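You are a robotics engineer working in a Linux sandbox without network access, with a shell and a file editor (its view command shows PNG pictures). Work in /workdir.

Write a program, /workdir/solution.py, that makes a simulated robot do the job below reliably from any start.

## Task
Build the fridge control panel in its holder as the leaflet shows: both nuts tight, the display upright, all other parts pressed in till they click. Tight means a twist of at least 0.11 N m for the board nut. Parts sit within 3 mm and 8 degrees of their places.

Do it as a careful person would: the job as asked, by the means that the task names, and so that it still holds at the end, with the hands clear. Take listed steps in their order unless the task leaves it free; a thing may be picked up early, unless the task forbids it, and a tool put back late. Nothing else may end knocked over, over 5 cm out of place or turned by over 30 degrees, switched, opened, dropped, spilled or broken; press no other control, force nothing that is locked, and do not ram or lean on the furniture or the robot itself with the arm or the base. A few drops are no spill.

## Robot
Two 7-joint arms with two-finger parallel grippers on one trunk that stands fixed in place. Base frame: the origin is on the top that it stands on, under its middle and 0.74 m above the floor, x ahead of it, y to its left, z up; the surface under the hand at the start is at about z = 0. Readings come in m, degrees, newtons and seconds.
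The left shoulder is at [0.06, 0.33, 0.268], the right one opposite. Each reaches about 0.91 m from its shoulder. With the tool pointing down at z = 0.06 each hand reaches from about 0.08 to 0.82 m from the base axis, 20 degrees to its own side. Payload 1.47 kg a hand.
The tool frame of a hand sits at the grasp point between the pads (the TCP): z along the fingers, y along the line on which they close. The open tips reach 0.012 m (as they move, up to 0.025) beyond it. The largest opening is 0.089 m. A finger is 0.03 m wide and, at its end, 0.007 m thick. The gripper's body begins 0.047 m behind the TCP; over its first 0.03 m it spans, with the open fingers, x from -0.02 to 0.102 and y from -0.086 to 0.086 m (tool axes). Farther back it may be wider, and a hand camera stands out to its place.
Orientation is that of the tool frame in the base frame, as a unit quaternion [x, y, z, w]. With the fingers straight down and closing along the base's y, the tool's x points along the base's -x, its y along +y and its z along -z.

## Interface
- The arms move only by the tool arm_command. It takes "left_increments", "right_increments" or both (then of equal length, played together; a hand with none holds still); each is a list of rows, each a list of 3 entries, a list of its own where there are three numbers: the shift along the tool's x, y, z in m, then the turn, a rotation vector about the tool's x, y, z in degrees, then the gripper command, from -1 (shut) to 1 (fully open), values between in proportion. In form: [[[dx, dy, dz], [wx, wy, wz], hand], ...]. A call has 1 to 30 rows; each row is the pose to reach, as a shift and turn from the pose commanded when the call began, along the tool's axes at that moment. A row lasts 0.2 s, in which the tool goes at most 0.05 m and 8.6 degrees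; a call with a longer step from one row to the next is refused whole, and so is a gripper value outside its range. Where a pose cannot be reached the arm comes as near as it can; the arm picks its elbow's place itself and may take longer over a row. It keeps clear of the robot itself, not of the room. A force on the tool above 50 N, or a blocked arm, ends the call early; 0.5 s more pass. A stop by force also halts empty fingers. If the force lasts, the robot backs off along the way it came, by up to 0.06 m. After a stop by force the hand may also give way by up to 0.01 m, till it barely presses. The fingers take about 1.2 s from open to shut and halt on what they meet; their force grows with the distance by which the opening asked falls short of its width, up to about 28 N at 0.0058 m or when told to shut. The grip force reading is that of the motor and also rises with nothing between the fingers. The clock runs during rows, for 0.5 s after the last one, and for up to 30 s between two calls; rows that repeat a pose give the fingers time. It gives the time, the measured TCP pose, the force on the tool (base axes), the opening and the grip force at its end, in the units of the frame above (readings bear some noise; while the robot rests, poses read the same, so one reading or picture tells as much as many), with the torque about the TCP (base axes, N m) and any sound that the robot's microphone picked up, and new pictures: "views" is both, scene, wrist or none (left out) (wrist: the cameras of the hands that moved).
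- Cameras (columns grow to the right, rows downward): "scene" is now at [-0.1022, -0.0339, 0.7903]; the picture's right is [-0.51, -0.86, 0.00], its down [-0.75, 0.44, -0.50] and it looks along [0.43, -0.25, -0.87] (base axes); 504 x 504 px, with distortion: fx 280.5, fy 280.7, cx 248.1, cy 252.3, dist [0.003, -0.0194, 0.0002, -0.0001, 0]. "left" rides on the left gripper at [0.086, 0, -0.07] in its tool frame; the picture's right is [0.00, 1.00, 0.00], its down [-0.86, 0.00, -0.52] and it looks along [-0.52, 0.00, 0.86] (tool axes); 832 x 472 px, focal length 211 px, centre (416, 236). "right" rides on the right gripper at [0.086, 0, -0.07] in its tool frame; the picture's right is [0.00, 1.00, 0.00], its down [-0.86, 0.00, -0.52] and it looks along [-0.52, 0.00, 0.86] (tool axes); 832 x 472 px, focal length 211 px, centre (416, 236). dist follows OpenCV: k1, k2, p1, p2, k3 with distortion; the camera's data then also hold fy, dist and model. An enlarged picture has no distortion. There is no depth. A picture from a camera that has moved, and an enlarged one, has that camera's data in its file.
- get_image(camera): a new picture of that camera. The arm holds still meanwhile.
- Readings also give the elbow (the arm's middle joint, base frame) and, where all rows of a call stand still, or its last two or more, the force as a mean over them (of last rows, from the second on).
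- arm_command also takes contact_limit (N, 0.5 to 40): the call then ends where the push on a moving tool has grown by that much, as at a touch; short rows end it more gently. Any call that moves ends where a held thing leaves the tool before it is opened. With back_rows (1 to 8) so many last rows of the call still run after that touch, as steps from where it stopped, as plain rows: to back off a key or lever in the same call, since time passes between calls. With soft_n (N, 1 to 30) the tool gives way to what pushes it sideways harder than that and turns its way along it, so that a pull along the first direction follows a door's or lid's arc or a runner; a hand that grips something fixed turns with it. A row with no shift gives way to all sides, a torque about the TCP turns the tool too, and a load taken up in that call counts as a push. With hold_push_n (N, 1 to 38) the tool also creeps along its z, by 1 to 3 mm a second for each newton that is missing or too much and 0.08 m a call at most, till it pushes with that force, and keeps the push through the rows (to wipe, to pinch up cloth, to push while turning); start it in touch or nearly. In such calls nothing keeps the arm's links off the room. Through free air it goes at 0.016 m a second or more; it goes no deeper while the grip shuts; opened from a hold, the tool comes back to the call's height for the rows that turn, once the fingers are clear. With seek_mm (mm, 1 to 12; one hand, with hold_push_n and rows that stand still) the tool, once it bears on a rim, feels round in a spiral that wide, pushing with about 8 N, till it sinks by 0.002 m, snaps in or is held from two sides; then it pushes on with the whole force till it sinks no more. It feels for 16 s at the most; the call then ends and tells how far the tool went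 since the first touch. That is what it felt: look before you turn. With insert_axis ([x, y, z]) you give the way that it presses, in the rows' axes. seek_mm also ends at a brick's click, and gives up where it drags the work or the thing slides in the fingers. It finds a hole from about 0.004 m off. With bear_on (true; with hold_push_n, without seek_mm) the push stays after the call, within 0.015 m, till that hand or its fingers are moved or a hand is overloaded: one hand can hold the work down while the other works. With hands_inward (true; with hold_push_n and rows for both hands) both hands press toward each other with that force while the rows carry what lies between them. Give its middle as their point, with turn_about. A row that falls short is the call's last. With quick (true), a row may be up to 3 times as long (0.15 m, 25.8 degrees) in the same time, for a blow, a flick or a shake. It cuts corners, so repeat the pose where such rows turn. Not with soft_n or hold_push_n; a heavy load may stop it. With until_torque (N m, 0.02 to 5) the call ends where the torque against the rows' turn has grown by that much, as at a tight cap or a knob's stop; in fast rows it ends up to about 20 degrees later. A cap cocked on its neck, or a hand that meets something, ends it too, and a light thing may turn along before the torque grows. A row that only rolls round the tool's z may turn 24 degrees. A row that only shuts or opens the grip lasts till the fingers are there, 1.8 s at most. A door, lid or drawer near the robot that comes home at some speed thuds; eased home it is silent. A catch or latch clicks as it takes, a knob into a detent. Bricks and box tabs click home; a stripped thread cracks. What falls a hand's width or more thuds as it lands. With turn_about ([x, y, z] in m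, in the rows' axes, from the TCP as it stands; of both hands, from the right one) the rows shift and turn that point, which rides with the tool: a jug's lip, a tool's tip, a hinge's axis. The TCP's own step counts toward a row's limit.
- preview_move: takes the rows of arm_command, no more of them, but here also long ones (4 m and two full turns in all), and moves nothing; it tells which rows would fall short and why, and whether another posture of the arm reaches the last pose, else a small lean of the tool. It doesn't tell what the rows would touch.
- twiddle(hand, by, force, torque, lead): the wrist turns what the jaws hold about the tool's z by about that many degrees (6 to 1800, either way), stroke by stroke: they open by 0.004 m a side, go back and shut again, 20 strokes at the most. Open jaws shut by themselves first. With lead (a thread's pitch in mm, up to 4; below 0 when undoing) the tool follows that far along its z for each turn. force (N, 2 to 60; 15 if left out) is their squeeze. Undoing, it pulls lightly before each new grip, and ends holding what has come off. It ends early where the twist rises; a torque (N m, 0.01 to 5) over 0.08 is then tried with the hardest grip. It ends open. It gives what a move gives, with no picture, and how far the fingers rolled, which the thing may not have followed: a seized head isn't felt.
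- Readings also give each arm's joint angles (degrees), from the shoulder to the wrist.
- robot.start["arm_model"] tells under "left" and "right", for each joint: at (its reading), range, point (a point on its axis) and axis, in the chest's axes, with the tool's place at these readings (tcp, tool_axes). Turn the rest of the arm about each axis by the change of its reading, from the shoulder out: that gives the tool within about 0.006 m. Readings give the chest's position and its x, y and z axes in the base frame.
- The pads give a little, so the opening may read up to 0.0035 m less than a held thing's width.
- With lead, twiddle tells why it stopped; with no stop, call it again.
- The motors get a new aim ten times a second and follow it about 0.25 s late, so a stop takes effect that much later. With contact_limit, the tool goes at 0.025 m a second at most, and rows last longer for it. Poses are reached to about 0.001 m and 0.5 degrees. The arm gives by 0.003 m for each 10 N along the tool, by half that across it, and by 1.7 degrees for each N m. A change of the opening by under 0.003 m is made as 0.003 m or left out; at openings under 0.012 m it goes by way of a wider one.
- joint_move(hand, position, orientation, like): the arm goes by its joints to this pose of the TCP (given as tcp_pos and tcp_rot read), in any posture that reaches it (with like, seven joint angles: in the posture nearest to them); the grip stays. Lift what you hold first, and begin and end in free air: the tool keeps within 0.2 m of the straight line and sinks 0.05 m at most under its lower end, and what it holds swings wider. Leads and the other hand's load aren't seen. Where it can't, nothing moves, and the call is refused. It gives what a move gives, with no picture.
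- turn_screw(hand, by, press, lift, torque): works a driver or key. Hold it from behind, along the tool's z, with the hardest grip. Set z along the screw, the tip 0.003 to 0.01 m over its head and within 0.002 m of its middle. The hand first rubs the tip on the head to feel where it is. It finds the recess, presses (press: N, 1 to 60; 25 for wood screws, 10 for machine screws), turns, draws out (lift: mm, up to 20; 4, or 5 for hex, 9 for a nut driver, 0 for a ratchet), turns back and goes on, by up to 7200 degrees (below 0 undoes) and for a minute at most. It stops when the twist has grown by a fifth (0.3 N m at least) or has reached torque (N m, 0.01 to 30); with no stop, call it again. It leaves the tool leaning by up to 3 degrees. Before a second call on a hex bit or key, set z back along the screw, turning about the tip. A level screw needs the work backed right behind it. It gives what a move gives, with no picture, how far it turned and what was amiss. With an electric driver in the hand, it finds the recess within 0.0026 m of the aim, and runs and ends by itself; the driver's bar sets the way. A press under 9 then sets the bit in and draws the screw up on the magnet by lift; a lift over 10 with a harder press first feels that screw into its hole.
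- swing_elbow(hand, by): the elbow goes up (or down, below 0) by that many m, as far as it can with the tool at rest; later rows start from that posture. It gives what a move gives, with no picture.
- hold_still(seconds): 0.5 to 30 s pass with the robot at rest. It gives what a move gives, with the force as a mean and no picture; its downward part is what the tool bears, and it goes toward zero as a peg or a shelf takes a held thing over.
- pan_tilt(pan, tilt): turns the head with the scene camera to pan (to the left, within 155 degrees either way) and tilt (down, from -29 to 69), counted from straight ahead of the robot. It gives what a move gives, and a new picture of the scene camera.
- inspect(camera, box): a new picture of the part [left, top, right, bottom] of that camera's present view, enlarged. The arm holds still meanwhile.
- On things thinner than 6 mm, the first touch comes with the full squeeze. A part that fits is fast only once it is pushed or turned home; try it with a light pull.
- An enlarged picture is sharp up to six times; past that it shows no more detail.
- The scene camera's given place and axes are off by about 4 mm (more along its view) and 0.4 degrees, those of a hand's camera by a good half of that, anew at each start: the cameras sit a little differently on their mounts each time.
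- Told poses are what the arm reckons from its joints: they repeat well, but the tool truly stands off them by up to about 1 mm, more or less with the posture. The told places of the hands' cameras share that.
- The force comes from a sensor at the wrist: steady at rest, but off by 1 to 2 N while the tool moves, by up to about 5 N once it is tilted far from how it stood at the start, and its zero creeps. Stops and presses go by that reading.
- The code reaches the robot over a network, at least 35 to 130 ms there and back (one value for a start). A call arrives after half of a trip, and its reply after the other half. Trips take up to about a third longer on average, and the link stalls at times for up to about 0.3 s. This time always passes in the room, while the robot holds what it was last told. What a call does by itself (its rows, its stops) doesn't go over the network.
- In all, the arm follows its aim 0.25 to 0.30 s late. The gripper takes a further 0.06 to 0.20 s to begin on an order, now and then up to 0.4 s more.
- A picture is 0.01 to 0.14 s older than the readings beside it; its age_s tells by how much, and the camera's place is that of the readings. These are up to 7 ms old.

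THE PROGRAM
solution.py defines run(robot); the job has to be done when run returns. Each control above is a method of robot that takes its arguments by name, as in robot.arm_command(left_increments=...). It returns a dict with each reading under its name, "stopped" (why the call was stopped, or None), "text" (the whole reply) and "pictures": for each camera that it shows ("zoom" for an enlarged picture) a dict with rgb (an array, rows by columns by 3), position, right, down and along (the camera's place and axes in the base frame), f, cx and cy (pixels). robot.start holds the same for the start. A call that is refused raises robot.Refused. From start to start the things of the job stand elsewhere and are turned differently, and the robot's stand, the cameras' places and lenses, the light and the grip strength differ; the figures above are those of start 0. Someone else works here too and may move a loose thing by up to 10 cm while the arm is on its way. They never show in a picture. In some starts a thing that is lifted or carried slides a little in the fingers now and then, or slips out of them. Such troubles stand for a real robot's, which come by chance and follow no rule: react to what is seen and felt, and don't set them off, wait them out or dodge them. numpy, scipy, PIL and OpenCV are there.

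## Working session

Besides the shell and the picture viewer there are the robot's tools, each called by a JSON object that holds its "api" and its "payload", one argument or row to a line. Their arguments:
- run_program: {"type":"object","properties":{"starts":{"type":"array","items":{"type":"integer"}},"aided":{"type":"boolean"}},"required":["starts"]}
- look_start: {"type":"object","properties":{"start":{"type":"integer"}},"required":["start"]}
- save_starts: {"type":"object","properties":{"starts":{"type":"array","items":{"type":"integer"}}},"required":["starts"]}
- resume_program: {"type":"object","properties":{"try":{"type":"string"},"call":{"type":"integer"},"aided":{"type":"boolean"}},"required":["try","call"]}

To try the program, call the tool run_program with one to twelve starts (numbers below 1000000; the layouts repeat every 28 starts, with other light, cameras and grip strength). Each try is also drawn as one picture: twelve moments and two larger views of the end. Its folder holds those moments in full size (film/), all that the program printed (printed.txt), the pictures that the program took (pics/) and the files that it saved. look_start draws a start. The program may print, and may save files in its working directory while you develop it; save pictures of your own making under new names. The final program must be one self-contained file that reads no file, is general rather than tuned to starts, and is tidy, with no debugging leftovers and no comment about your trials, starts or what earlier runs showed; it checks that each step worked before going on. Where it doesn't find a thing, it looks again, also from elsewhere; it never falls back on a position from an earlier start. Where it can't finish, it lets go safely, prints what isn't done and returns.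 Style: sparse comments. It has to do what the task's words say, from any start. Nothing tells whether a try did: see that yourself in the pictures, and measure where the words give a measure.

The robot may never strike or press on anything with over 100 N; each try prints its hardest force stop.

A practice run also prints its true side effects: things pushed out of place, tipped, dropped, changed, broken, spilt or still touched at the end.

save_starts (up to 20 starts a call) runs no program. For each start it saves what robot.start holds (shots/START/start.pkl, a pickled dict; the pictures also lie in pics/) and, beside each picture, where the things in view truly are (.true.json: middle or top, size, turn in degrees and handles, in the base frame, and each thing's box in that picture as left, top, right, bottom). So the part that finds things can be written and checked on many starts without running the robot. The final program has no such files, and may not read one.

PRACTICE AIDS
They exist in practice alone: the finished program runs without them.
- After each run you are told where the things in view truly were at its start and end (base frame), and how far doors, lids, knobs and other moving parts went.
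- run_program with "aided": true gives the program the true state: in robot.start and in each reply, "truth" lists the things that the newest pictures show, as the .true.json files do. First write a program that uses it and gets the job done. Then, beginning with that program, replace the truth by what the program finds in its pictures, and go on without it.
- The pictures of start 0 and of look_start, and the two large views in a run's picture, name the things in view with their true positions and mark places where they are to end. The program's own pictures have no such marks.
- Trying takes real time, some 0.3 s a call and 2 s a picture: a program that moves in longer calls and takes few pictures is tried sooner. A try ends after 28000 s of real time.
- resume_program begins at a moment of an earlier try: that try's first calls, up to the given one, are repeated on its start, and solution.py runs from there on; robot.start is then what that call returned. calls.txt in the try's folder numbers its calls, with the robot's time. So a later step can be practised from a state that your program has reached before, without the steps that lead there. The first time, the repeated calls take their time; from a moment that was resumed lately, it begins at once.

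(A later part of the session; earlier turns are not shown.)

```bash
cd /workdir && wc -l src/* && cat dev/build.sh && cat src/12_shapes.py
```

```text
    94 src/00_head.py
   323 src/10_fit.py
   111 src/12_shapes.py
   138 src/14_kinds.py
   170 src/15_find.py
    94 src/20_kinematics.py
   197 src/25_space.py
   148 src/30_arm.py
   105 src/35_pilot.py
   206 src/40_bench.py
   292 src/50_handling.py
   330 src/60_job.py
  2208 total
#!/bin/bash
# build.sh [extra dev files...] : solution.py = src + extras
cd /workdir; cat src/*.py "$@" > solution.py; python -m py_compile solution.py


# ---------------------------------------------------------------- the things of the job (mm; x along the panel, z = 0 at the foot)

STUDS, KEYS = (-138, 138), (52, 78, 104)
MARK = 1  # tag of the edges that tell one end of a thing from the other


def arrow(tip, base, y):
    return np.array([[tip, y], [base, y - 3.9], [base, y + 3.9]])


def finger_shape(opening):
    """Both fingers in the tool frame."""
    finger = Shape(1.0).prism(rectangle(0, 1.025, 31.55, 2.05), 0.87, 39.2, -BRIGHT, bevel=0.2)
    finger.prism(rectangle(0, 4.43, 30.9, 4.76), 2.8, 40.9, -BRIGHT).prism(rectangle(0, 10.35, 14.5, 7.05), 11.7, 34, -BRIGHT)
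    tips = Pose((0.87 * MM, 0, tip_depth(opening)), turn(EX * np.pi))
    shape = Shape(1.0)
    for side in (0, np.pi):
        shape.add(finger, tips @ Pose(R=turn(EZ * side)) @ Pose((0, opening / 2, 0)))
    return shape.done()


def hand_screen(opening):
    """What the hand hides from its own camera, in the tool frame."""
    gap, tip = opening / 2 / MM, tip_depth(opening) / MM
    links = Shape().solid(np.array([[8, -75], [52, -75], [gap + 20, tip - 32], [gap, tip - 32]]), -13, 13)
    half = Shape().solid(rectangle(0, gap + 3.5, 34, 8.4), tip - 42, tip + 0.3)
    half.solid(rectangle(0, gap + 10, 18, 10), tip - 42, tip - 10).add(links, Pose(R=np.c_[EY, EZ, EX]))
    return Shape().solid(rectangle(0, 0, 80, 110), -150, -50).add(half).add(half, Pose(R=turn(EZ * np.pi)))


def plate_shape():
    shape = Shape(2.5).patch(arrow(-149.6, -134.9, -17.1), 23.3, RED, MARK).solid(rectangle(0, 0, 326, 62), 0, 18)
    for side, stud in zip((-1, 1), STUDS):
        shape.patch(rectangle(0, side * 11, 250, 5.6), 25.6).patch(circle(stud, 0, 17.9, 24), 25.9)
        shape.prism(circle(stud, 0, 5.1, 12), 26, 38, foot=False)
    return shape.done()


def holder_shape():
    return Shape(2.5).socket(rectangle(0, 0, 328.1, 63.8), rectangle(0, 0, 341.4, 76.9), 0, 19.2).add(plate_shape()).done()


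def board_shape():
    shape = Shape().prism(rectangle(0, 0, 300, 42), 0, 2, GREEN).patch(arrow(-149, -134.4, -16.2), 2, RED, MARK)
    for x in (-67, -57, -35.5, -28.5, -4, 28):
        shape.patch(rectangle(x, 0, 2.7, 8.4), 2, RED)
    for x in STUDS:
        shape.patch(circle(x, 0, 6.9, 12), 2, -GREEN)
    shape.socket(rectangle(-62, 0, 21.3, 21.3), rectangle(-62, 0, 26.1, 26.1), 2, 7.3, MARK)
    shape.socket(circle(-32, 0, 17.2, 24), circle(-32, 0, 23.4, 24), 2, 7.3, MARK)
    shape.socket(rectangle(12, 0, 49.3, 25.3), rectangle(12, 0, 54.1, 30.1), 2, 7.3)
    for x in KEYS:
        shape.prism(rectangle(x, 0, 11.5, 11.5), 2, 7, -GREEN).solid(circle(x, 0, 5, 8), 7, 26)
    for x in (-112.7, -83.3):
        shape.prism(rectangle(x, 0, 11, 13.6), 2, 13.3, -GREEN)
    return shape.done()


def fuse_shape():
    tube = Shape(1.0).prism(circle(0, 0, 6.5, 24), -16, 16)
    shape = Shape(1.0).add(tube, Pose((0, 0, 3 * MM), turn(EY * np.pi / 2)))
    for side in (-1, 1):
        shape.line((side * 9.7, -2, 5.7), (side * 9.7, 2, 5.7), -side * EX)
    return shape.done()


def fuse_rest_shape():
    shape = Shape(1.5).prism(rectangle(0, 0, 50, 30), 0, 2.7, RED)
    for x, y in itertools.product((-12, 12), (-7.4, 7.4)):
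        shape.prism(rectangle(x, y, 8, 7), 2.7, 13.8, foot=False, creases=True)
    return shape.done()


def display_shape():
    shape = Shape(1.5).prism(rectangle(0, 0, 48, 24), 0, 18, -BRIGHT, creases=True, bevel=0.45)
    return shape.patch(rectangle(0, -9.6, 42.6, 2.5), 18, BRIGHT, MARK).done()


def cover_shape():
    shape = Shape(2.5).prism(rectangle(0, 0, 320, 56), 0, 33.8, creases=True)
    shape.patch(rectangle(12, 0, 48.5, 25.5), 33, -BRIGHT)
    for x in KEYS:
        shape.patch(circle(x, 0, 17.1, 24), 33, -BRIGHT, MARK)
    return shape.done()


def nut_shape():
    return Shape(1.0).prism(circle(0, 0, 20.1), 0, 11, YELLOW, bevel=0.45).patch(circle(0, 0, 4.9, 12), 11, -BRIGHT).done()


def round_shape(diameter, height, colour, bevel):
    return Shape(1.0).prism(circle(0, 0, diameter), 0, height, colour, bevel=bevel).done()


def relay_shape():
    return Shape(1.0).prism(rectangle(0, 0, 20, 20), 0, 18, BLUE, creases=True, bevel=0.35).done()


LEAFLET_LEAN = Pose(R=turn(EX * np.radians(62)))


def leaflet_shape():
    """The ruled sheet, which leans back from its foot."""
    sheet = Shape(8.0).patch(rectangle(0, 148.5, 420, 297), 0)
    for x in (-202, -121.5, -40.5, 40.5, 121.5, 202):
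        sheet.line((x, 8, 0), (x, 272, 0), EX)
    for y in (8, 140, 272):
        sheet.line((-202, y, 0), (202, y, 0), EY)
    return Shape(8.0).add(sheet, LEAFLET_LEAN).done()
```

```bash
cd /workdir && cat src/60_job.py
```

```text
# ---------------------------------------------------------------- the job

NUT_WIDTH, NUT_OPENING = 0.02, 0.0255
PITCH = 0.8 * MM
SWEEP = 36  # degrees; a wider stroke would take the fingers into the parts on the board
TWIST = 0.18  # N m
TRIES = [(0, 0), (0, 0), *circle(0, 0, 2.2, 6)]  # mm beside the aim


@dataclass
class Seat:
    """Where a part belongs on its base, in mm: the place along it and the height of the part's foot when home.

    proud: how much higher it stands when merely put in. rim: how much higher it stands if it has missed.
    pin: the shape of a pin that it goes onto, the height of that shape, and how far the aim follows the pin.
    """
    base: Thing
    along: float
    height: float
    proud: float
    rim: float
    pin: tuple = None

    @property
    def pose(self):
        return self.base.pose @ Pose((self.along * MM, 0, self.height * MM))


class Builder(Handler):
    def __init__(self, robot):
        super().__init__(robot)
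        self.seats = {self.board: Seat(self.holder, 0, 26, 0, 9),
                      self.nuts[0]: Seat(self.board, STUDS[1], 2.5, 5.5, 10, (STUD, 2, 1)),
                      self.nuts[1]: Seat(self.board, STUDS[0], 2.5, 5.5, 10, (STUD, 2, 1)),
                      self.fuse: Seat(self.board, -98, 9, 4, 8),
                      self.buzzer: Seat(self.board, -32, 3, 2, 5),
                      self.relay: Seat(self.board, -62, 3, 2, 5),
                      self.display: Seat(self.board, 12, 3, 2, 5),
                      self.cover: Seat(self.holder, 0, 18, 1, 5.3),
                      **{cap: Seat(self.cover, along, 28, 1, 6, (STEM, 32, 0.6)) for cap, along in zip(self.caps, KEYS)}}

    def heard(self, sound):
        return sum(sound in each for each in self.link.sounds)

    def measure_plate(self, way):
        """A long part hides its seat, so the empty hand looks at that first, from where it will be with the part."""
        arm, plate = self.active, self.holder.pose
        arm.set_grip(FULL_OPENING)
        self.travel(arm, self.space(arm, air=0.005), [way.last])
        arm.settle(arm.tool.shifted(plate.R[:, 0] * 0.035 * np.sign(plate.R[:, 0] @ arm.tool.R[:, 0]) + EZ * 0.015))
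        shape = NUT_PAIR if self.board.fitted else PLATE
        view = self.close_view(arm, plate(HOLDER.corners()), self.panel)
        pose, fit = fit_pose([view], shape, plate, LEVEL, (0.003, 0.003, 0.001, 0.01),
                             [(4 * MM, 0.7 * MM)] * 2 + [(0, 1), (0.015, 0.005)])
        if fit.score > 0.5:
            self.holder.pose = Pose.flat(*pose.p[:2], 0, pose.yaw)
        elif not (self.cover if self.board.fitted else self.board).strayed:
            raise Trouble('the back plate is not in sight')

    def measure_hold(self, view):
        """Finds the held thing in a view and returns its pose; a small one can only have slid down since it was gripped."""
        kind, pose = self.held.kind, view.tool @ self.hold
        if kind.long:
            swivel = 0.08 * self.held.grip.levels
            search = [(8 * MM, MM), (0, 1), (4 * MM, 2 * MM), (0, 1), (0.06, 0.008), (swivel, 0.008)]
            pose, fit = fit_pose([view], kind.shape, pose, FREE, (0.004, 0.001, 0.002, 0.01, 0.03, 0.01 + swivel), search,
                                 Pose.flat(*pose.p, pose.yaw), reach=np.array([2, 1.2, 0.7, 0.5]) * MM)
        else:
            pose, fit = fit_between_pads(view, kind, pose, 0.3 * MM, 4 * MM)
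        if fit.score < 0.35:
            raise Trouble(f'the {kind.name} has slid in the fingers')
        hold = view.tool.inv() @ pose
        if kind.long and fit.score > self.hold_score - 0.1 or np.linalg.norm(hold.p - self.hold.p) > 1.5 * MM:
            self.hold, self.hold_score = hold, fit.score
        return view.tool @ self.hold

    def measure_base(self, view, base):
        pose, fit = fit_pose([view], base.kind.shape, base.pose, FLAT, (0.003, 0.003, 0.005), [(3 * MM, 0.6 * MM)] * 2 + [(0, 1)])
        if fit.score < 0.35:
            raise Trouble(f'the {base.kind.name} is not in its place')
        base.pose = pose

    def aim(self, seat, pin):
        """Looks at the held part and its seat; returns the tool pose that brings it home, and the pin's offset."""
        thing, base = self.held, seat.base
        self.check_hold()
        points = np.vstack([seat.pose(thing.kind.corners(0.025)), thing.pose(thing.kind.corners(0.005))])
        view = self.close_view(self.active, points, [thing, base, self.holder])
        view = view.behind([(thing.kind.shape, self.measure_hold(view))])
        if not thing.kind.long:
            self.measure_base(view, base)
        if seat.pin and pin is None:
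            expected = base.pose @ Pose((seat.along * MM, 0, seat.pin[1] * MM))
            pose, fit = fit_pose([view], seat.pin[0], expected, (0, 1), (0.001, 0.001), [(1.6 * MM, 0.4 * MM)] * 2,
                                 reach=(0.7 * MM, 0.5 * MM))
            pin = (pose.p - expected.p) * seat.pin[2] * (fit.score > 0.5)
        pin = np.zeros(3) if pin is None else pin
        return seat.pose.shifted(pin) @ self.hold.inv(), pin

    def lower(self, seat):
        """Puts the held part into its seat, where it is left in the grip."""
        arm, thing = self.active, self.held
        hover = (max(seat.rim, 13 * thing.kind.long) + 4) * MM
        entered = (seat.proud + seat.rim) / 2 * MM
        goal, pin = self.aim(seat, None)
        for count, shift in enumerate(TRIES, 1):
            arm.settle(goal.shifted(EZ * hover))
            goal, pin = self.aim(seat, pin)
            arm.settle(goal.shifted(EZ * hover + seat.pose.R @ (*shift, 0) * MM))
            home = arm.tool.p[2] - hover
            arm.sink(hover + MM, 0.001, 3)
            self.check_hold()
            if arm.tool.p[2] - home > entered and count % 4 == 0 and thing in (self.buzzer, self.relay, self.display, *self.caps):
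                arm.play([arm.tool] * 3, hold_push_n=8, seek_mm=3)
                self.check_hold()
            if arm.tool.p[2] - home < entered:
                return
            arm.shift(EZ * (home + hover - arm.tool.p[2]), 0.004)
        raise Misfit(f'the {thing.kind.name} does not go into its place')

    def push(self, forces):
        """Pushes harder and harder, and steers against the arm's sideways sag; tells whether something clicked home."""
        arm, before = self.active, self.heard('snap')
        start, unloaded = arm.tool.p, arm.force
        aside = slant = np.zeros(3)
        for force in forces:
            arm.play([arm.tool.shifted(slant * force - aside)] * 6, hold_push_n=force)
            aside, drift = slant * force, (arm.tool.p - start) * [1, 1, 0]
            if self.heard('snap') > before or np.linalg.norm(drift) > 5 * MM:
                break
            sideways = (arm.force - unloaded) * [1, 1, 0]
            slant = np.clip((aside - drift + sideways * GIVE / 2) / force, -GIVE / 2, GIVE / 2)
        arm.shift(EZ * (force * GIVE - 0.5 * MM) - aside)
        return self.heard('snap') > before

    def go_over(self, thing, seat):
        """Takes the shut fingers to above a part in its seat; returns the tool pose at which they touch it when it is home."""
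        arm = self.active
        self.rise()
        arm.set_grip(0)
        top = seat.pose((-0.03 * thing.kind.long, 0, thing.kind.height + tip_depth(0)))
        headings = seat.pose.yaw + np.array([0, np.pi]) + np.pi / 2 * (thing is self.fuse)
        tools = [Pose(top, tool_down(heading)) for heading in headings]
        space = self.space(arm, self.panel + [thing])
        postures, cost, index = space.approaches(tools, self.ceiling() - top[2] + 0.032, arm.joints)
        order = np.argsort(cost + space.distance(postures, arm.joints))
        return tools[index[order[self.travel(arm, self.space(arm), postures[order])]]]

    def touch(self, thing, seat):
        """Puts the shut fingers on a part in its seat; returns by how much it stands above its home."""
        arm, hover = self.active, (seat.rim + 3) * MM
        arm.settle(self.go_over(thing, seat).shifted(EZ * hover))
        above = arm.sink(hover + 4 * MM, 0.001, 2) - 4 * MM
        if above < -2.5 * MM:
            thing.pose = seat.pose
            self.lose(thing, 'is not in its place')
        return above

    def centre_fuse(self, seat):
        """Nudges the fuse, which lies on its clips, till it is between their end stops."""
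        arm, fuse, length = self.active, self.fuse, FUSE.size[0] * MM
        upright = self.go_over(fuse, seat).R
        for _ in range(3):
            view = self.close_view(arm, seat.pose(FUSE.corners(0.03)), [fuse, self.board, self.holder])
            self.measure_base(view, self.board)
            lying = seat.pose.shifted(EZ * seat.proud * MM)
            fuse.pose, fit = refine([view], FUSE, lying, 3 * MM)
            along, across, _ = lying.inv()(fuse.pose.p)
            if fit.score < 0.5 or abs(across) > 3 * MM:
                self.lose(fuse, 'is not on its clips')
            if abs(along) < 0.5 * MM:
                return
            side = np.sign(along)
            arm.set_grip(length + 0.014)
            arm.settle(Pose(lying((-side * MM, 0, 12.5 * MM + tip_depth(length))), upright))
            if arm.sink(0.01, 0.002, 3) < 2 * MM:
                arm.set_grip(length - 0.5 * MM - 2 * side * lying.inv()(arm.tool(EZ * tip_depth(length)))[0])
                arm.set_grip(length + 0.014)
            self.rise()

    def stroke(self, end, pace, torque):
        """Takes a new grip of a nut and turns it up to a tool pose; tells whether the twist rose by torque before that."""
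        arm, down = self.active, EZ * MM
        back, forth = (np.r_[np.arange(step, SWEEP, step), SWEEP, SWEEP] for step in (18, pace))
        arm.command([(0 * EZ, 0 * EZ, NUT_OPENING), *((-down, -EZ * angle, NUT_OPENING) for angle in back), (-down, -EZ * SWEEP, 0)])
        if arm.opening < NUT_WIDTH - 4.5 * MM:
            raise Trouble('the nut has come off its stud')
        stopped = arm.command([(down, EZ * angle, 0) for angle in forth], until_torque=torque)['stopped']
        if stopped:
            arm.set_grip(NUT_OPENING)
            arm.settle(end)
        return bool(stopped)

    def tighten(self, end, free):
        """Turns a nut, briskly for the first free degrees, till it has borne the twist twice; tells whether it has."""
        stops = 0
        for turned in range(0, free + 1200, SWEEP):
            pace, torque = (2, TWIST) if stops else (18 if turned < free else 6, 0.1)
            stops = stops + 1 if self.stroke(end, pace, torque) else 0
            if stops == 3:
                break
        self.active.set_grip(NUT_OPENING)
        return stops == 3

    def screw(self, nut, seat):
        """Runs a nut that sits on its stud down and tightens it."""
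        arm = self.active
        arm.move(arm.tool @ Pose(R=turn(EZ * np.radians(SWEEP / 2))))
        end = arm.tool.shifted(EZ * (seat.pose.p[2] + 4.5 * MM + tip_depth(NUT_WIDTH) - arm.tool.p[2]))
        self.release(NUT_OPENING)
        above = seat.proud * MM
        for _ in range(3):
            arm.settle(end)
            tight = self.tighten(end, int(max(above - 1.4 * MM, 0) / PITCH * 360))
            above = self.touch(nut, seat)
            if tight and above < 1.8 * MM:
                return
            if not tight and above > (seat.proud - 1) * MM:
                nut.pose = seat.pose.shifted(EZ * above)
                raise Misfit('the nut does not take the thread')
            self.rise()
            arm.set_grip(NUT_OPENING)
            arm.settle(end.shifted(EZ * 0.02))
        raise GiveUp('a nut does not get tight')

    def press(self, thing, seat):
        """Presses a part home with the finger tips."""
        for _ in range(3 if thing is self.fuse else 1):
            if thing is self.fuse:
                self.centre_fuse(seat)
            above = self.touch(thing, seat)
            if above > (seat.proud + seat.rim + 2) / 2 * MM:
                thing.pose = seat.pose.shifted(EZ * min(above, seat.rim * MM))
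                raise Trouble(f'the {thing.kind.name} sits askew')
            if self.push((12, 20, 28, 37)):
                return
        thing.pose = seat.pose.shifted(EZ * seat.proud * MM)
        raise Misfit(f'the {thing.kind.name} does not click')

    def confirm(self, thing, seat):
        """Checks in a picture that a part is in its seat."""
        self.rise()
        kind = thing.kind
        view = self.close_view(self.active, seat.pose(kind.corners(0.02)), [thing, seat.base, self.holder])
        pose, fit = refine([view], kind, seat.pose, 3 * MM)
        if fit.score < 0.35 or np.linalg.norm(pose.p - seat.pose.p) > 4.5 * MM or pose.tilt > 0.03:
            thing.pose = pose
            raise Trouble(f'the {kind.name} does not sit in its place')
        thing.pose = Pose.flat(*pose.p[:2], seat.pose.p[2], pose.yaw)

    def fell_home(self, thing):
        """Whether a long part that was lost above its seat has dropped into it."""
        seat, kind, last = self.seats[thing], thing.kind, self.last_seen.get(thing)
        if not kind.long or last is None or np.linalg.norm((last.p - seat.pose.p)[:2]) > 0.03:
            return False
        view = self.close_view(self.active, seat.pose(kind.corners(0.02)), [thing, self.holder])
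        pose, fit = refine([view], kind, seat.pose, 3 * MM)
        return fit.score > 0.55 and np.linalg.norm(pose.p - seat.pose.p) < 3.5 * MM and pose.tilt < 0.02

    def insert(self, thing):
        """Brings a part into its seat and lets go of it; tells whether it is fast."""
        seat, kind = self.seats[thing], thing.kind
        self.fetch(thing, [seat.pose], self.measure_plate if kind.long else lambda way: None)
        before = self.heard('snap')
        self.lower(seat)
        if kind is NUT:
            self.screw(thing, seat)
            return True
        clicked = kind not in (BOARD, FUSE) and (self.heard('snap') > before or self.push((9, 16)))
        self.release(thing.width + min(thing.grip.spare, 8) * MM)
        return clicked

    def fit(self, thing, upside_down):
        seat, lost, fast = self.seats[thing], not thing.pose, False
        try:
            if not (lost and self.fell_home(thing)):
                if lost:
                    self.search(thing)
                if thing.strayed and not thing.kind.long:
                    self.stand_up(thing, upside_down, lost)
                fast = self.insert(thing)
        except Stuck:
            fast = self.touch(thing, seat) < MM
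        thing.pose = seat.pose
        if not fast and thing is not self.board:
            self.press(thing, seat)
        self.confirm(thing, seat)
        thing.fitted = True

    def install(self, thing):
        """Fits a part, and starts again from wherever it is if that goes wrong."""
        upside_down, self.ghosts = False, []
        for _ in range(14):
            try:
                self.recover()
                return self.fit(thing, upside_down)
            except Trouble as trouble:
                print(f'Trying again: {trouble}.')
                upside_down = isinstance(trouble, Misfit)
        raise GiveUp(f'the {thing.kind.name} could not be fitted')

    def build(self):
        self.prepare()
        for thing in self.seats:
            self.install(thing)

    def withdraw(self):
        """Lets go safely and takes the hand clear."""
        arm = self.active
        try:
            self.recover()
            self.park(arm)
        except Trouble:
            if self.holding():
                arm.sink(max(self.held.pose.p[2], 0) + 0.005, 0.003, 2)
                self.release()
                arm.shift(EZ * 0.05)


def run(robot):
    builder = Builder(robot)
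    try:
        builder.build()
        print('The panel is built.')
    except (GiveUp, Trouble) as reason:
        left = ', '.join(thing.kind.name for thing in builder.seats if not thing.fitted)
        print(f'Stopped, because {reason}. Not fitted: {left}.')
    builder.withdraw()
```

```bash
cd /workdir && cat src/50_handling.py
```

```text
# ---------------------------------------------------------------- taking things and putting them down

TIPPING = (0, 58, 0)  # heading, lean and shift


def grasp(thing, grip, stance):
    """The tool's pose in the frame of a thing; if it leans, the edge of each pad slopes across the thing."""
    width, along, tip = np.array([grip.width, grip.along, grip.tip]) * MM
    heading, lean = np.radians([stance[0] + grip.heading, stance[1]])
    R, side = tool_down(heading) @ turn(EY * lean), -np.sign(lean)
    slope = np.tan(abs(lean))
    low = max(min(tip, 3 * MM), tip - min(8 * MM, 0.02 * slope), MM - thing.pose.p[2])
    behind = side * max((tip - low) / slope, 3.3 * MM) if lean else (stance[2] - 0.9 * bool(stance[2])) * MM
    corner = (along + behind * np.cos(heading), behind * np.sin(heading), low)
    return Pose(corner - R @ ((0.9 + 15.8 * side) * abs(side) * MM, 0, tip_depth(width)), R)


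def alike(a, b):
    """Whether two tool poses put the fingers in the same places."""
    return np.linalg.norm(a.p - b.p) < 0.012 and abs(a.R[:, 1] @ b.R[:, 1]) > 0.95 and a.R[:, 2] @ b.R[:, 2] > 0.98


@dataclass
class Way:
    """A way to take a thing: the postures above it and above its target, and the grasp after a turn that keeps its look."""
    first: np.ndarray
    last: np.ndarray
    label: Pose
    grasp: Pose


class Handler(Bench):
    def __init__(self, robot):
        super().__init__(robot)
        self.held = self.hold = self.origin = None
        self.hold_score = 0.0
        self.failed = []  # tool poses at which a grasp has failed

    @property
    def panel(self):
        return [thing for thing in self.things if thing.fitted]

    def ceiling(self, skip=None):
        """A height that clears all things on the bench."""
        blocks = [block for thing in self.known([skip or self.held]) for block in thing.blocks()]
        return max((block.pose.p[2] + np.abs(block.pose.R[2]) @ block.half for block in blocks), default=0) + 0.012

    def rest_of(self, thing):
        """A list with the fuse's rest, if the thing lies in that or has just been taken from it."""
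        source, rest = self.origin if thing is self.held else thing.pose, self.fuse_rest
        return [rest] if thing is self.fuse and rest.pose and np.linalg.norm(source.p - rest.pose(FUSE_IN_REST.p)) < 0.007 else []

    def grip_space(self, thing, foot):
        """The free space of the hand round a thing whose foot is at the given height."""
        return self.space(self.active, [thing] + self.rest_of(thing) + (self.panel if foot > 0.015 else []), thing.opening)

    def over(self, thing, tools, foot, near):
        """Postures above tool poses at which the thing's foot is at the given height, their cost and the poses' indices."""
        roll = 0.5 if thing.kind is NUT and foot > 0.02 else 0.0
        return self.grip_space(thing, foot).approaches(tools, max(self.ceiling(thing) - foot, 0.025), near, roll)

    def cramped(self, thing, tools):
        """How little room the open fingers have at tool poses."""
        fingers = hand_balls(thing.opening)[BODY:]
        balls = np.array([np.c_[tool(fingers[:, :3]), fingers[:, 3]] for tool in tools])
        gaps = block_gaps(balls, [block for other in self.known([thing] + self.rest_of(thing)) for block in other.blocks()])
        gaps = np.minimum(gaps, np.maximum(self.clutter.gap(balls) - balls[..., 3], balls[..., 2] - 0.016))
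        return np.clip(1 - gaps.min(1) / 0.008, 0, 1.5) ** 2

    def has_failed(self, tool):
        return any(alike(tool, failed) for failed in self.failed)

    def ways(self, thing, stances, targets):
        """Ways in which the active arm can take a thing and bring it to a target, else to a stage; the best first."""
        arm, kind = self.active, thing.kind
        grasps = [grasp(thing, thing.grip, stance) for stance in stances]
        labels = [Pose(R=turn(EZ * yaw)) for yaw in np.linspace(0, 2 * np.pi, kind.turns or 24, endpoint=False)]
        picks = [thing.pinched @ label @ each for each in grasps for label in labels]
        first, cost, i = self.over(thing, picks, thing.pose.p[2], arm.joints)
        if len(first) and targets is None:
            targets = self.handy_stages(thing)
        if not len(first) or not targets:
            return []
        last, end_cost, j = self.over(thing, [target @ each for each in grasps for target in targets], targets[0].p[2],
                                      first[cost.argmin()])
        space = self.space(arm)
        cost = cost + self.cramped(thing, picks)[i] + 0.2 * space.distance(first, arm.joints)
        cost[np.array([self.has_failed(pick) for pick in picks])[i]] = np.inf
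        cost = cost[:, None] + end_cost + 0.8 * space.distance(first[:, None], last)
        cost[(i // len(labels))[:, None] != j // len(targets)] = np.inf
        return [Way(first[a], last[cost[a].argmin()], labels[i[a] % len(labels)], grasps[i[a] // len(labels)])
                for a in np.argsort(cost.min(1, initial=np.inf)) if np.isfinite(cost[a]).any()]

    def stages(self, thing):
        """Poses in which a thing may be put down for a new grip."""
        yaws = 12 if thing.kind.tipping else 6
        return [Pose.flat(*spot[:2], 2 * MM * (thing is self.fuse), yaw)
                for spot in self.free_spots(thing, 12) for yaw in np.arange(yaws) * 2 * np.pi / yaws]

    def handy_stages(self, thing):
        """The stages from which the right hand can go on with ease; a long thing goes back to where it was."""
        if thing.kind.long or thing is self.held and self.rest_of(thing):
            return [self.origin]
        stages, staged = self.stages(thing), replace(thing, pose=Pose())
        _, staged.grip, stances, _ = next(option for option in self.options(staged) if option[3])
        tools = [stage @ grasp(staged, staged.grip, stance) for stage in stages for stance in stances]
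        space = self.space(self.right, [thing], staged.opening)
        space.other = FEET[:1]
        _, cost, index = space.approaches(tools, self.ceiling(thing), self.right.joints)
        order = [i for i in index[np.argsort(cost)][np.sort(cost) < cost.min(initial=9) + 0.7] if not self.has_failed(tools[i])]
        return [stages[i] for i in sorted({i // len(stances) for i in order})[:24]]

    def lose(self, thing, why='is not where it was seen'):
        if thing.strayed and not thing.kind.long:
            self.ghosts.append((thing.kind.screen(2), thing.pose))
        self.last_seen[thing], thing.pose = thing.pose, None
        raise Trouble(f'the {thing.kind.name} {why}')

    def sight(self, thing):
        """Measures a loose thing from above."""
        kind, before = thing.kind, thing.pose
        view = self.close_view(self.active, before(kind.corners(0.02)), [thing, self.fuse_rest])
        flat = [Pose.flat(*before.p[:2], 0, before.yaw)] * kind.propped
        guesses = [before] + (flat if kind.long else lies(kind, before)[1:])
        _, pose, fit = best_fit([view], [(kind, guess) for guess in guesses], 5 * MM)
        if fit.score < 0.52:
            self.lose(thing)
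        turned = wrap(pose.yaw - before.yaw, 2 * np.pi / max(kind.turns, 1))
        thing.pose = Pose(pose.p, turn(EZ * (before.yaw + turned - pose.yaw)) @ pose.R)
        if np.linalg.norm(pose.p - before.p) > 0.012 or abs(turned) > 0.3:
            raise Trouble(f'the {kind.name} has moved')

    def holding(self):
        return self.held is not None and -4.5 * MM < self.active.opening - self.held.width < 3 * MM

    def check_hold(self):
        self.held.pose = self.active.tool @ self.hold
        if not self.holding():
            raise Trouble(f'the {self.held.kind.name} is not in the fingers')

    def take(self, thing, way):
        """Picks up the thing that the hand is above."""
        arm, kind = self.active, thing.kind
        self.sight(thing)
        goal = thing.pinched @ way.label @ way.grasp
        if self.grip_space(thing, thing.pose.p[2]).hand_clearance(goal.p[None], goal.R[None]) < -MM:
            raise Trouble(f'the {kind.name} needs another grip')
        self.failed.append(goal)
        back, on_panel = retreat(goal.p, goal.R), thing.pose.p[2] > 0.015
        arm.settle(goal.shifted(back * 0.018))
        unloaded = arm.force[2]
        arm.sink(0.018, 0.003, 5)
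        if back[:2].any():
            arm.move(goal, MM, contact_limit=5)
        miss = arm.tool.p - goal.p
        if miss[2] > (2.5 if on_panel else 1.5) * MM or np.linalg.norm(miss) > 6 * MM:
            raise Trouble(f'the fingers do not get round the {kind.name}')
        arm.set_grip(0)
        self.held, self.hold_score, self.origin = thing, 0.0, thing.pinched @ way.label
        self.hold = goal.shifted(miss - goal.R[:, 1] * (miss @ goal.R[:, 1])).inv() @ self.origin
        if not self.holding():
            self.release()
            self.lose(thing)
        self.failed.pop()
        if not (kind.long or kind.tipping or thing.grip.heading):
            view = arm.look(self.origin(kind.corners(0.015)))
            pose, fit = fit_between_pads(view, kind, view.tool @ self.hold, 2.5 * MM, 0.1 * MM)
            if fit.score > 0.5:
                self.hold = view.tool.inv() @ pose
        lift = max(self.ceiling() - thing.pose.p[2], 0.025)
        for height in [4 * MM] * int(on_panel) + [lift]:
            arm.move(goal.shifted(back * height), 0.01)
            if on_panel and unloaded - arm.force[2] > 1.2 + kind.long:
                arm.sink(height, 0.002, 5)
                self.release()
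                raise Stuck(f'the {kind.name} holds on to the panel')
        self.check_hold()

    def bring(self, targets, near):
        """Carries the held thing to above one of the targets, and returns that one."""
        arm, thing = self.active, self.held
        if not targets:
            raise Trouble(f'there is no room for the {thing.kind.name}')
        postures, cost, index = self.over(thing, [target @ self.hold.inv() for target in targets], targets[0].p[2], near)
        half = np.array(thing.kind.size[:2]) * MM / 2 + 3 * MM
        load = Block.between((*-half, 0), (*half, max(thing.kind.height, 0.02)), self.hold).balls(0.01)
        space = self.space(arm, [thing], load=load, air=0.004)
        order = np.argsort(cost + space.distance(postures, near))
        return targets[index[order[self.travel(arm, space, postures[order], self.check_hold)]]]

    def release(self, opening=None):
        self.active.set_grip(opening or self.held.opening)
        self.held = None

    def rise(self):
        arm = self.active
        lowest = self.held.pose.p[2] if self.held else arm.tool.p[2] - 0.032
        if lowest < self.ceiling() - 2 * MM:
            arm.shift(retreat(arm.tool.p, arm.tool.R) * (self.ceiling() - lowest), 0.01)

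    def set_down(self, target):
        arm, thing = self.active, self.held
        with contextlib.suppress(Trouble):
            arm.settle((target @ self.hold.inv()).shifted(EZ * 0.01))
        arm.sink(0.026, 0.0015, 3)
        self.check_hold()
        self.release()
        self.rise()

    def put_down(self, near):
        thing = self.held
        target = self.bring(self.handy_stages(thing), near)
        self.set_down(target)
        thing.pose = target.shifted(-EZ * target.p[2] * (target is not self.origin))

    def options(self, thing):
        """Arms, grips and stances for a thing, the handiest first, and whether each serves without a new grip."""
        kind = thing.kind
        options = [(self.right, kind.tipping, [TIPPING], True)] if kind.tipping and thing.pose.p[2] < 0.015 else []
        hands = (self.right, 13), (self.right, 6), (self.left, 13)
        for (arm, spare), rank, grip in itertools.product(hands, range(len(STANCES)), kind.grips):
            if rank < len(grip.stances):
                stances = [(heading, *stance) for heading in (0, 180) for stance in grip.stances[rank]]
                plain = arm is self.right and rank == 0 and not kind.tipping
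                direct = kind.long or not grip.heading and (stances[0][1] != 0 if kind is FUSE else plain)
                options.append((arm, replace(grip, spare=spare), stances, direct))
        return sorted(options, key=lambda option: kind is FUSE and not option[3])

    def approach(self, thing, targets, before):
        """Takes a hand to above a thing; returns the way to take it, and whether that suits the targets."""
        for arm, thing.grip, stances, direct in self.options(thing):
            self.use(arm)
            ways = self.ways(thing, stances, targets if direct else None)
            if ways:
                with contextlib.suppress(NoWay):
                    before(ways[0])
                    arm.set_grip(thing.opening)
                    return ways[self.travel(arm, self.space(arm, air=0.005), [way.first for way in ways])], direct
        self.failed.clear()
        self.lose(thing, 'is out of reach')

    def fetch(self, thing, targets, before=lambda way: None):
        """Takes a thing in a grip that suits its targets, if need be by way of a free spot, and brings it above one."""
        for _ in range(2):
            way, direct = self.approach(thing, targets, before)
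            self.take(thing, way)
            try:
                if direct:
                    return self.bring(targets, way.last)
                self.put_down(way.last)
            except NoWay:
                self.failed.append(self.origin @ way.grasp)
                raise
        raise Trouble(f'the {thing.kind.name} is hard to get at')

    def tip_over(self, thing):
        """Gives a fallen thing a quarter turn: from upside down onto its side, or from there upright."""
        forms, turned = FORMS[thing.kind.name], quarter_turns(thing.kind, 1)
        target = self.fetch(thing, [(stage @ turned).shifted(EZ * 0.012) for stage in self.stages(thing)])
        self.set_down(target)
        stand = target @ turned.inv()
        thing.kind = forms[forms.index(thing.kind) - 1]
        thing.pose = Pose.flat(*stand.p[:2], 0, stand.yaw + np.pi / 2 * (thing.kind is forms[0]))

    def stand_up(self, thing, upside_down, examined):
        """Sets a thing upright; upside_down tells that it may be so, though it does not look it."""
        if upside_down and thing.kind.name in FORMS:
            thing.kind = FORMS[thing.kind.name][2]
        for _ in range(5):
            if not examined and not self.examine(thing, thing.pose):
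                self.lose(thing)
            if not thing.kind.tipping:
                return
            self.tip_over(thing)
            examined = False
        raise Trouble(f'the {thing.kind.name} does not stay upright')

    def recover(self):
        """Leaves the hand empty and above the things."""
        arm, thing = self.active, self.held
        if thing:
            thing.pose = arm.tool @ self.hold
        if self.holding():
            self.rise()
            self.put_down(arm.joints)
            return
        if thing:
            self.last_seen[thing], thing.pose = thing.pose, None
            self.release()
        self.rise()
```

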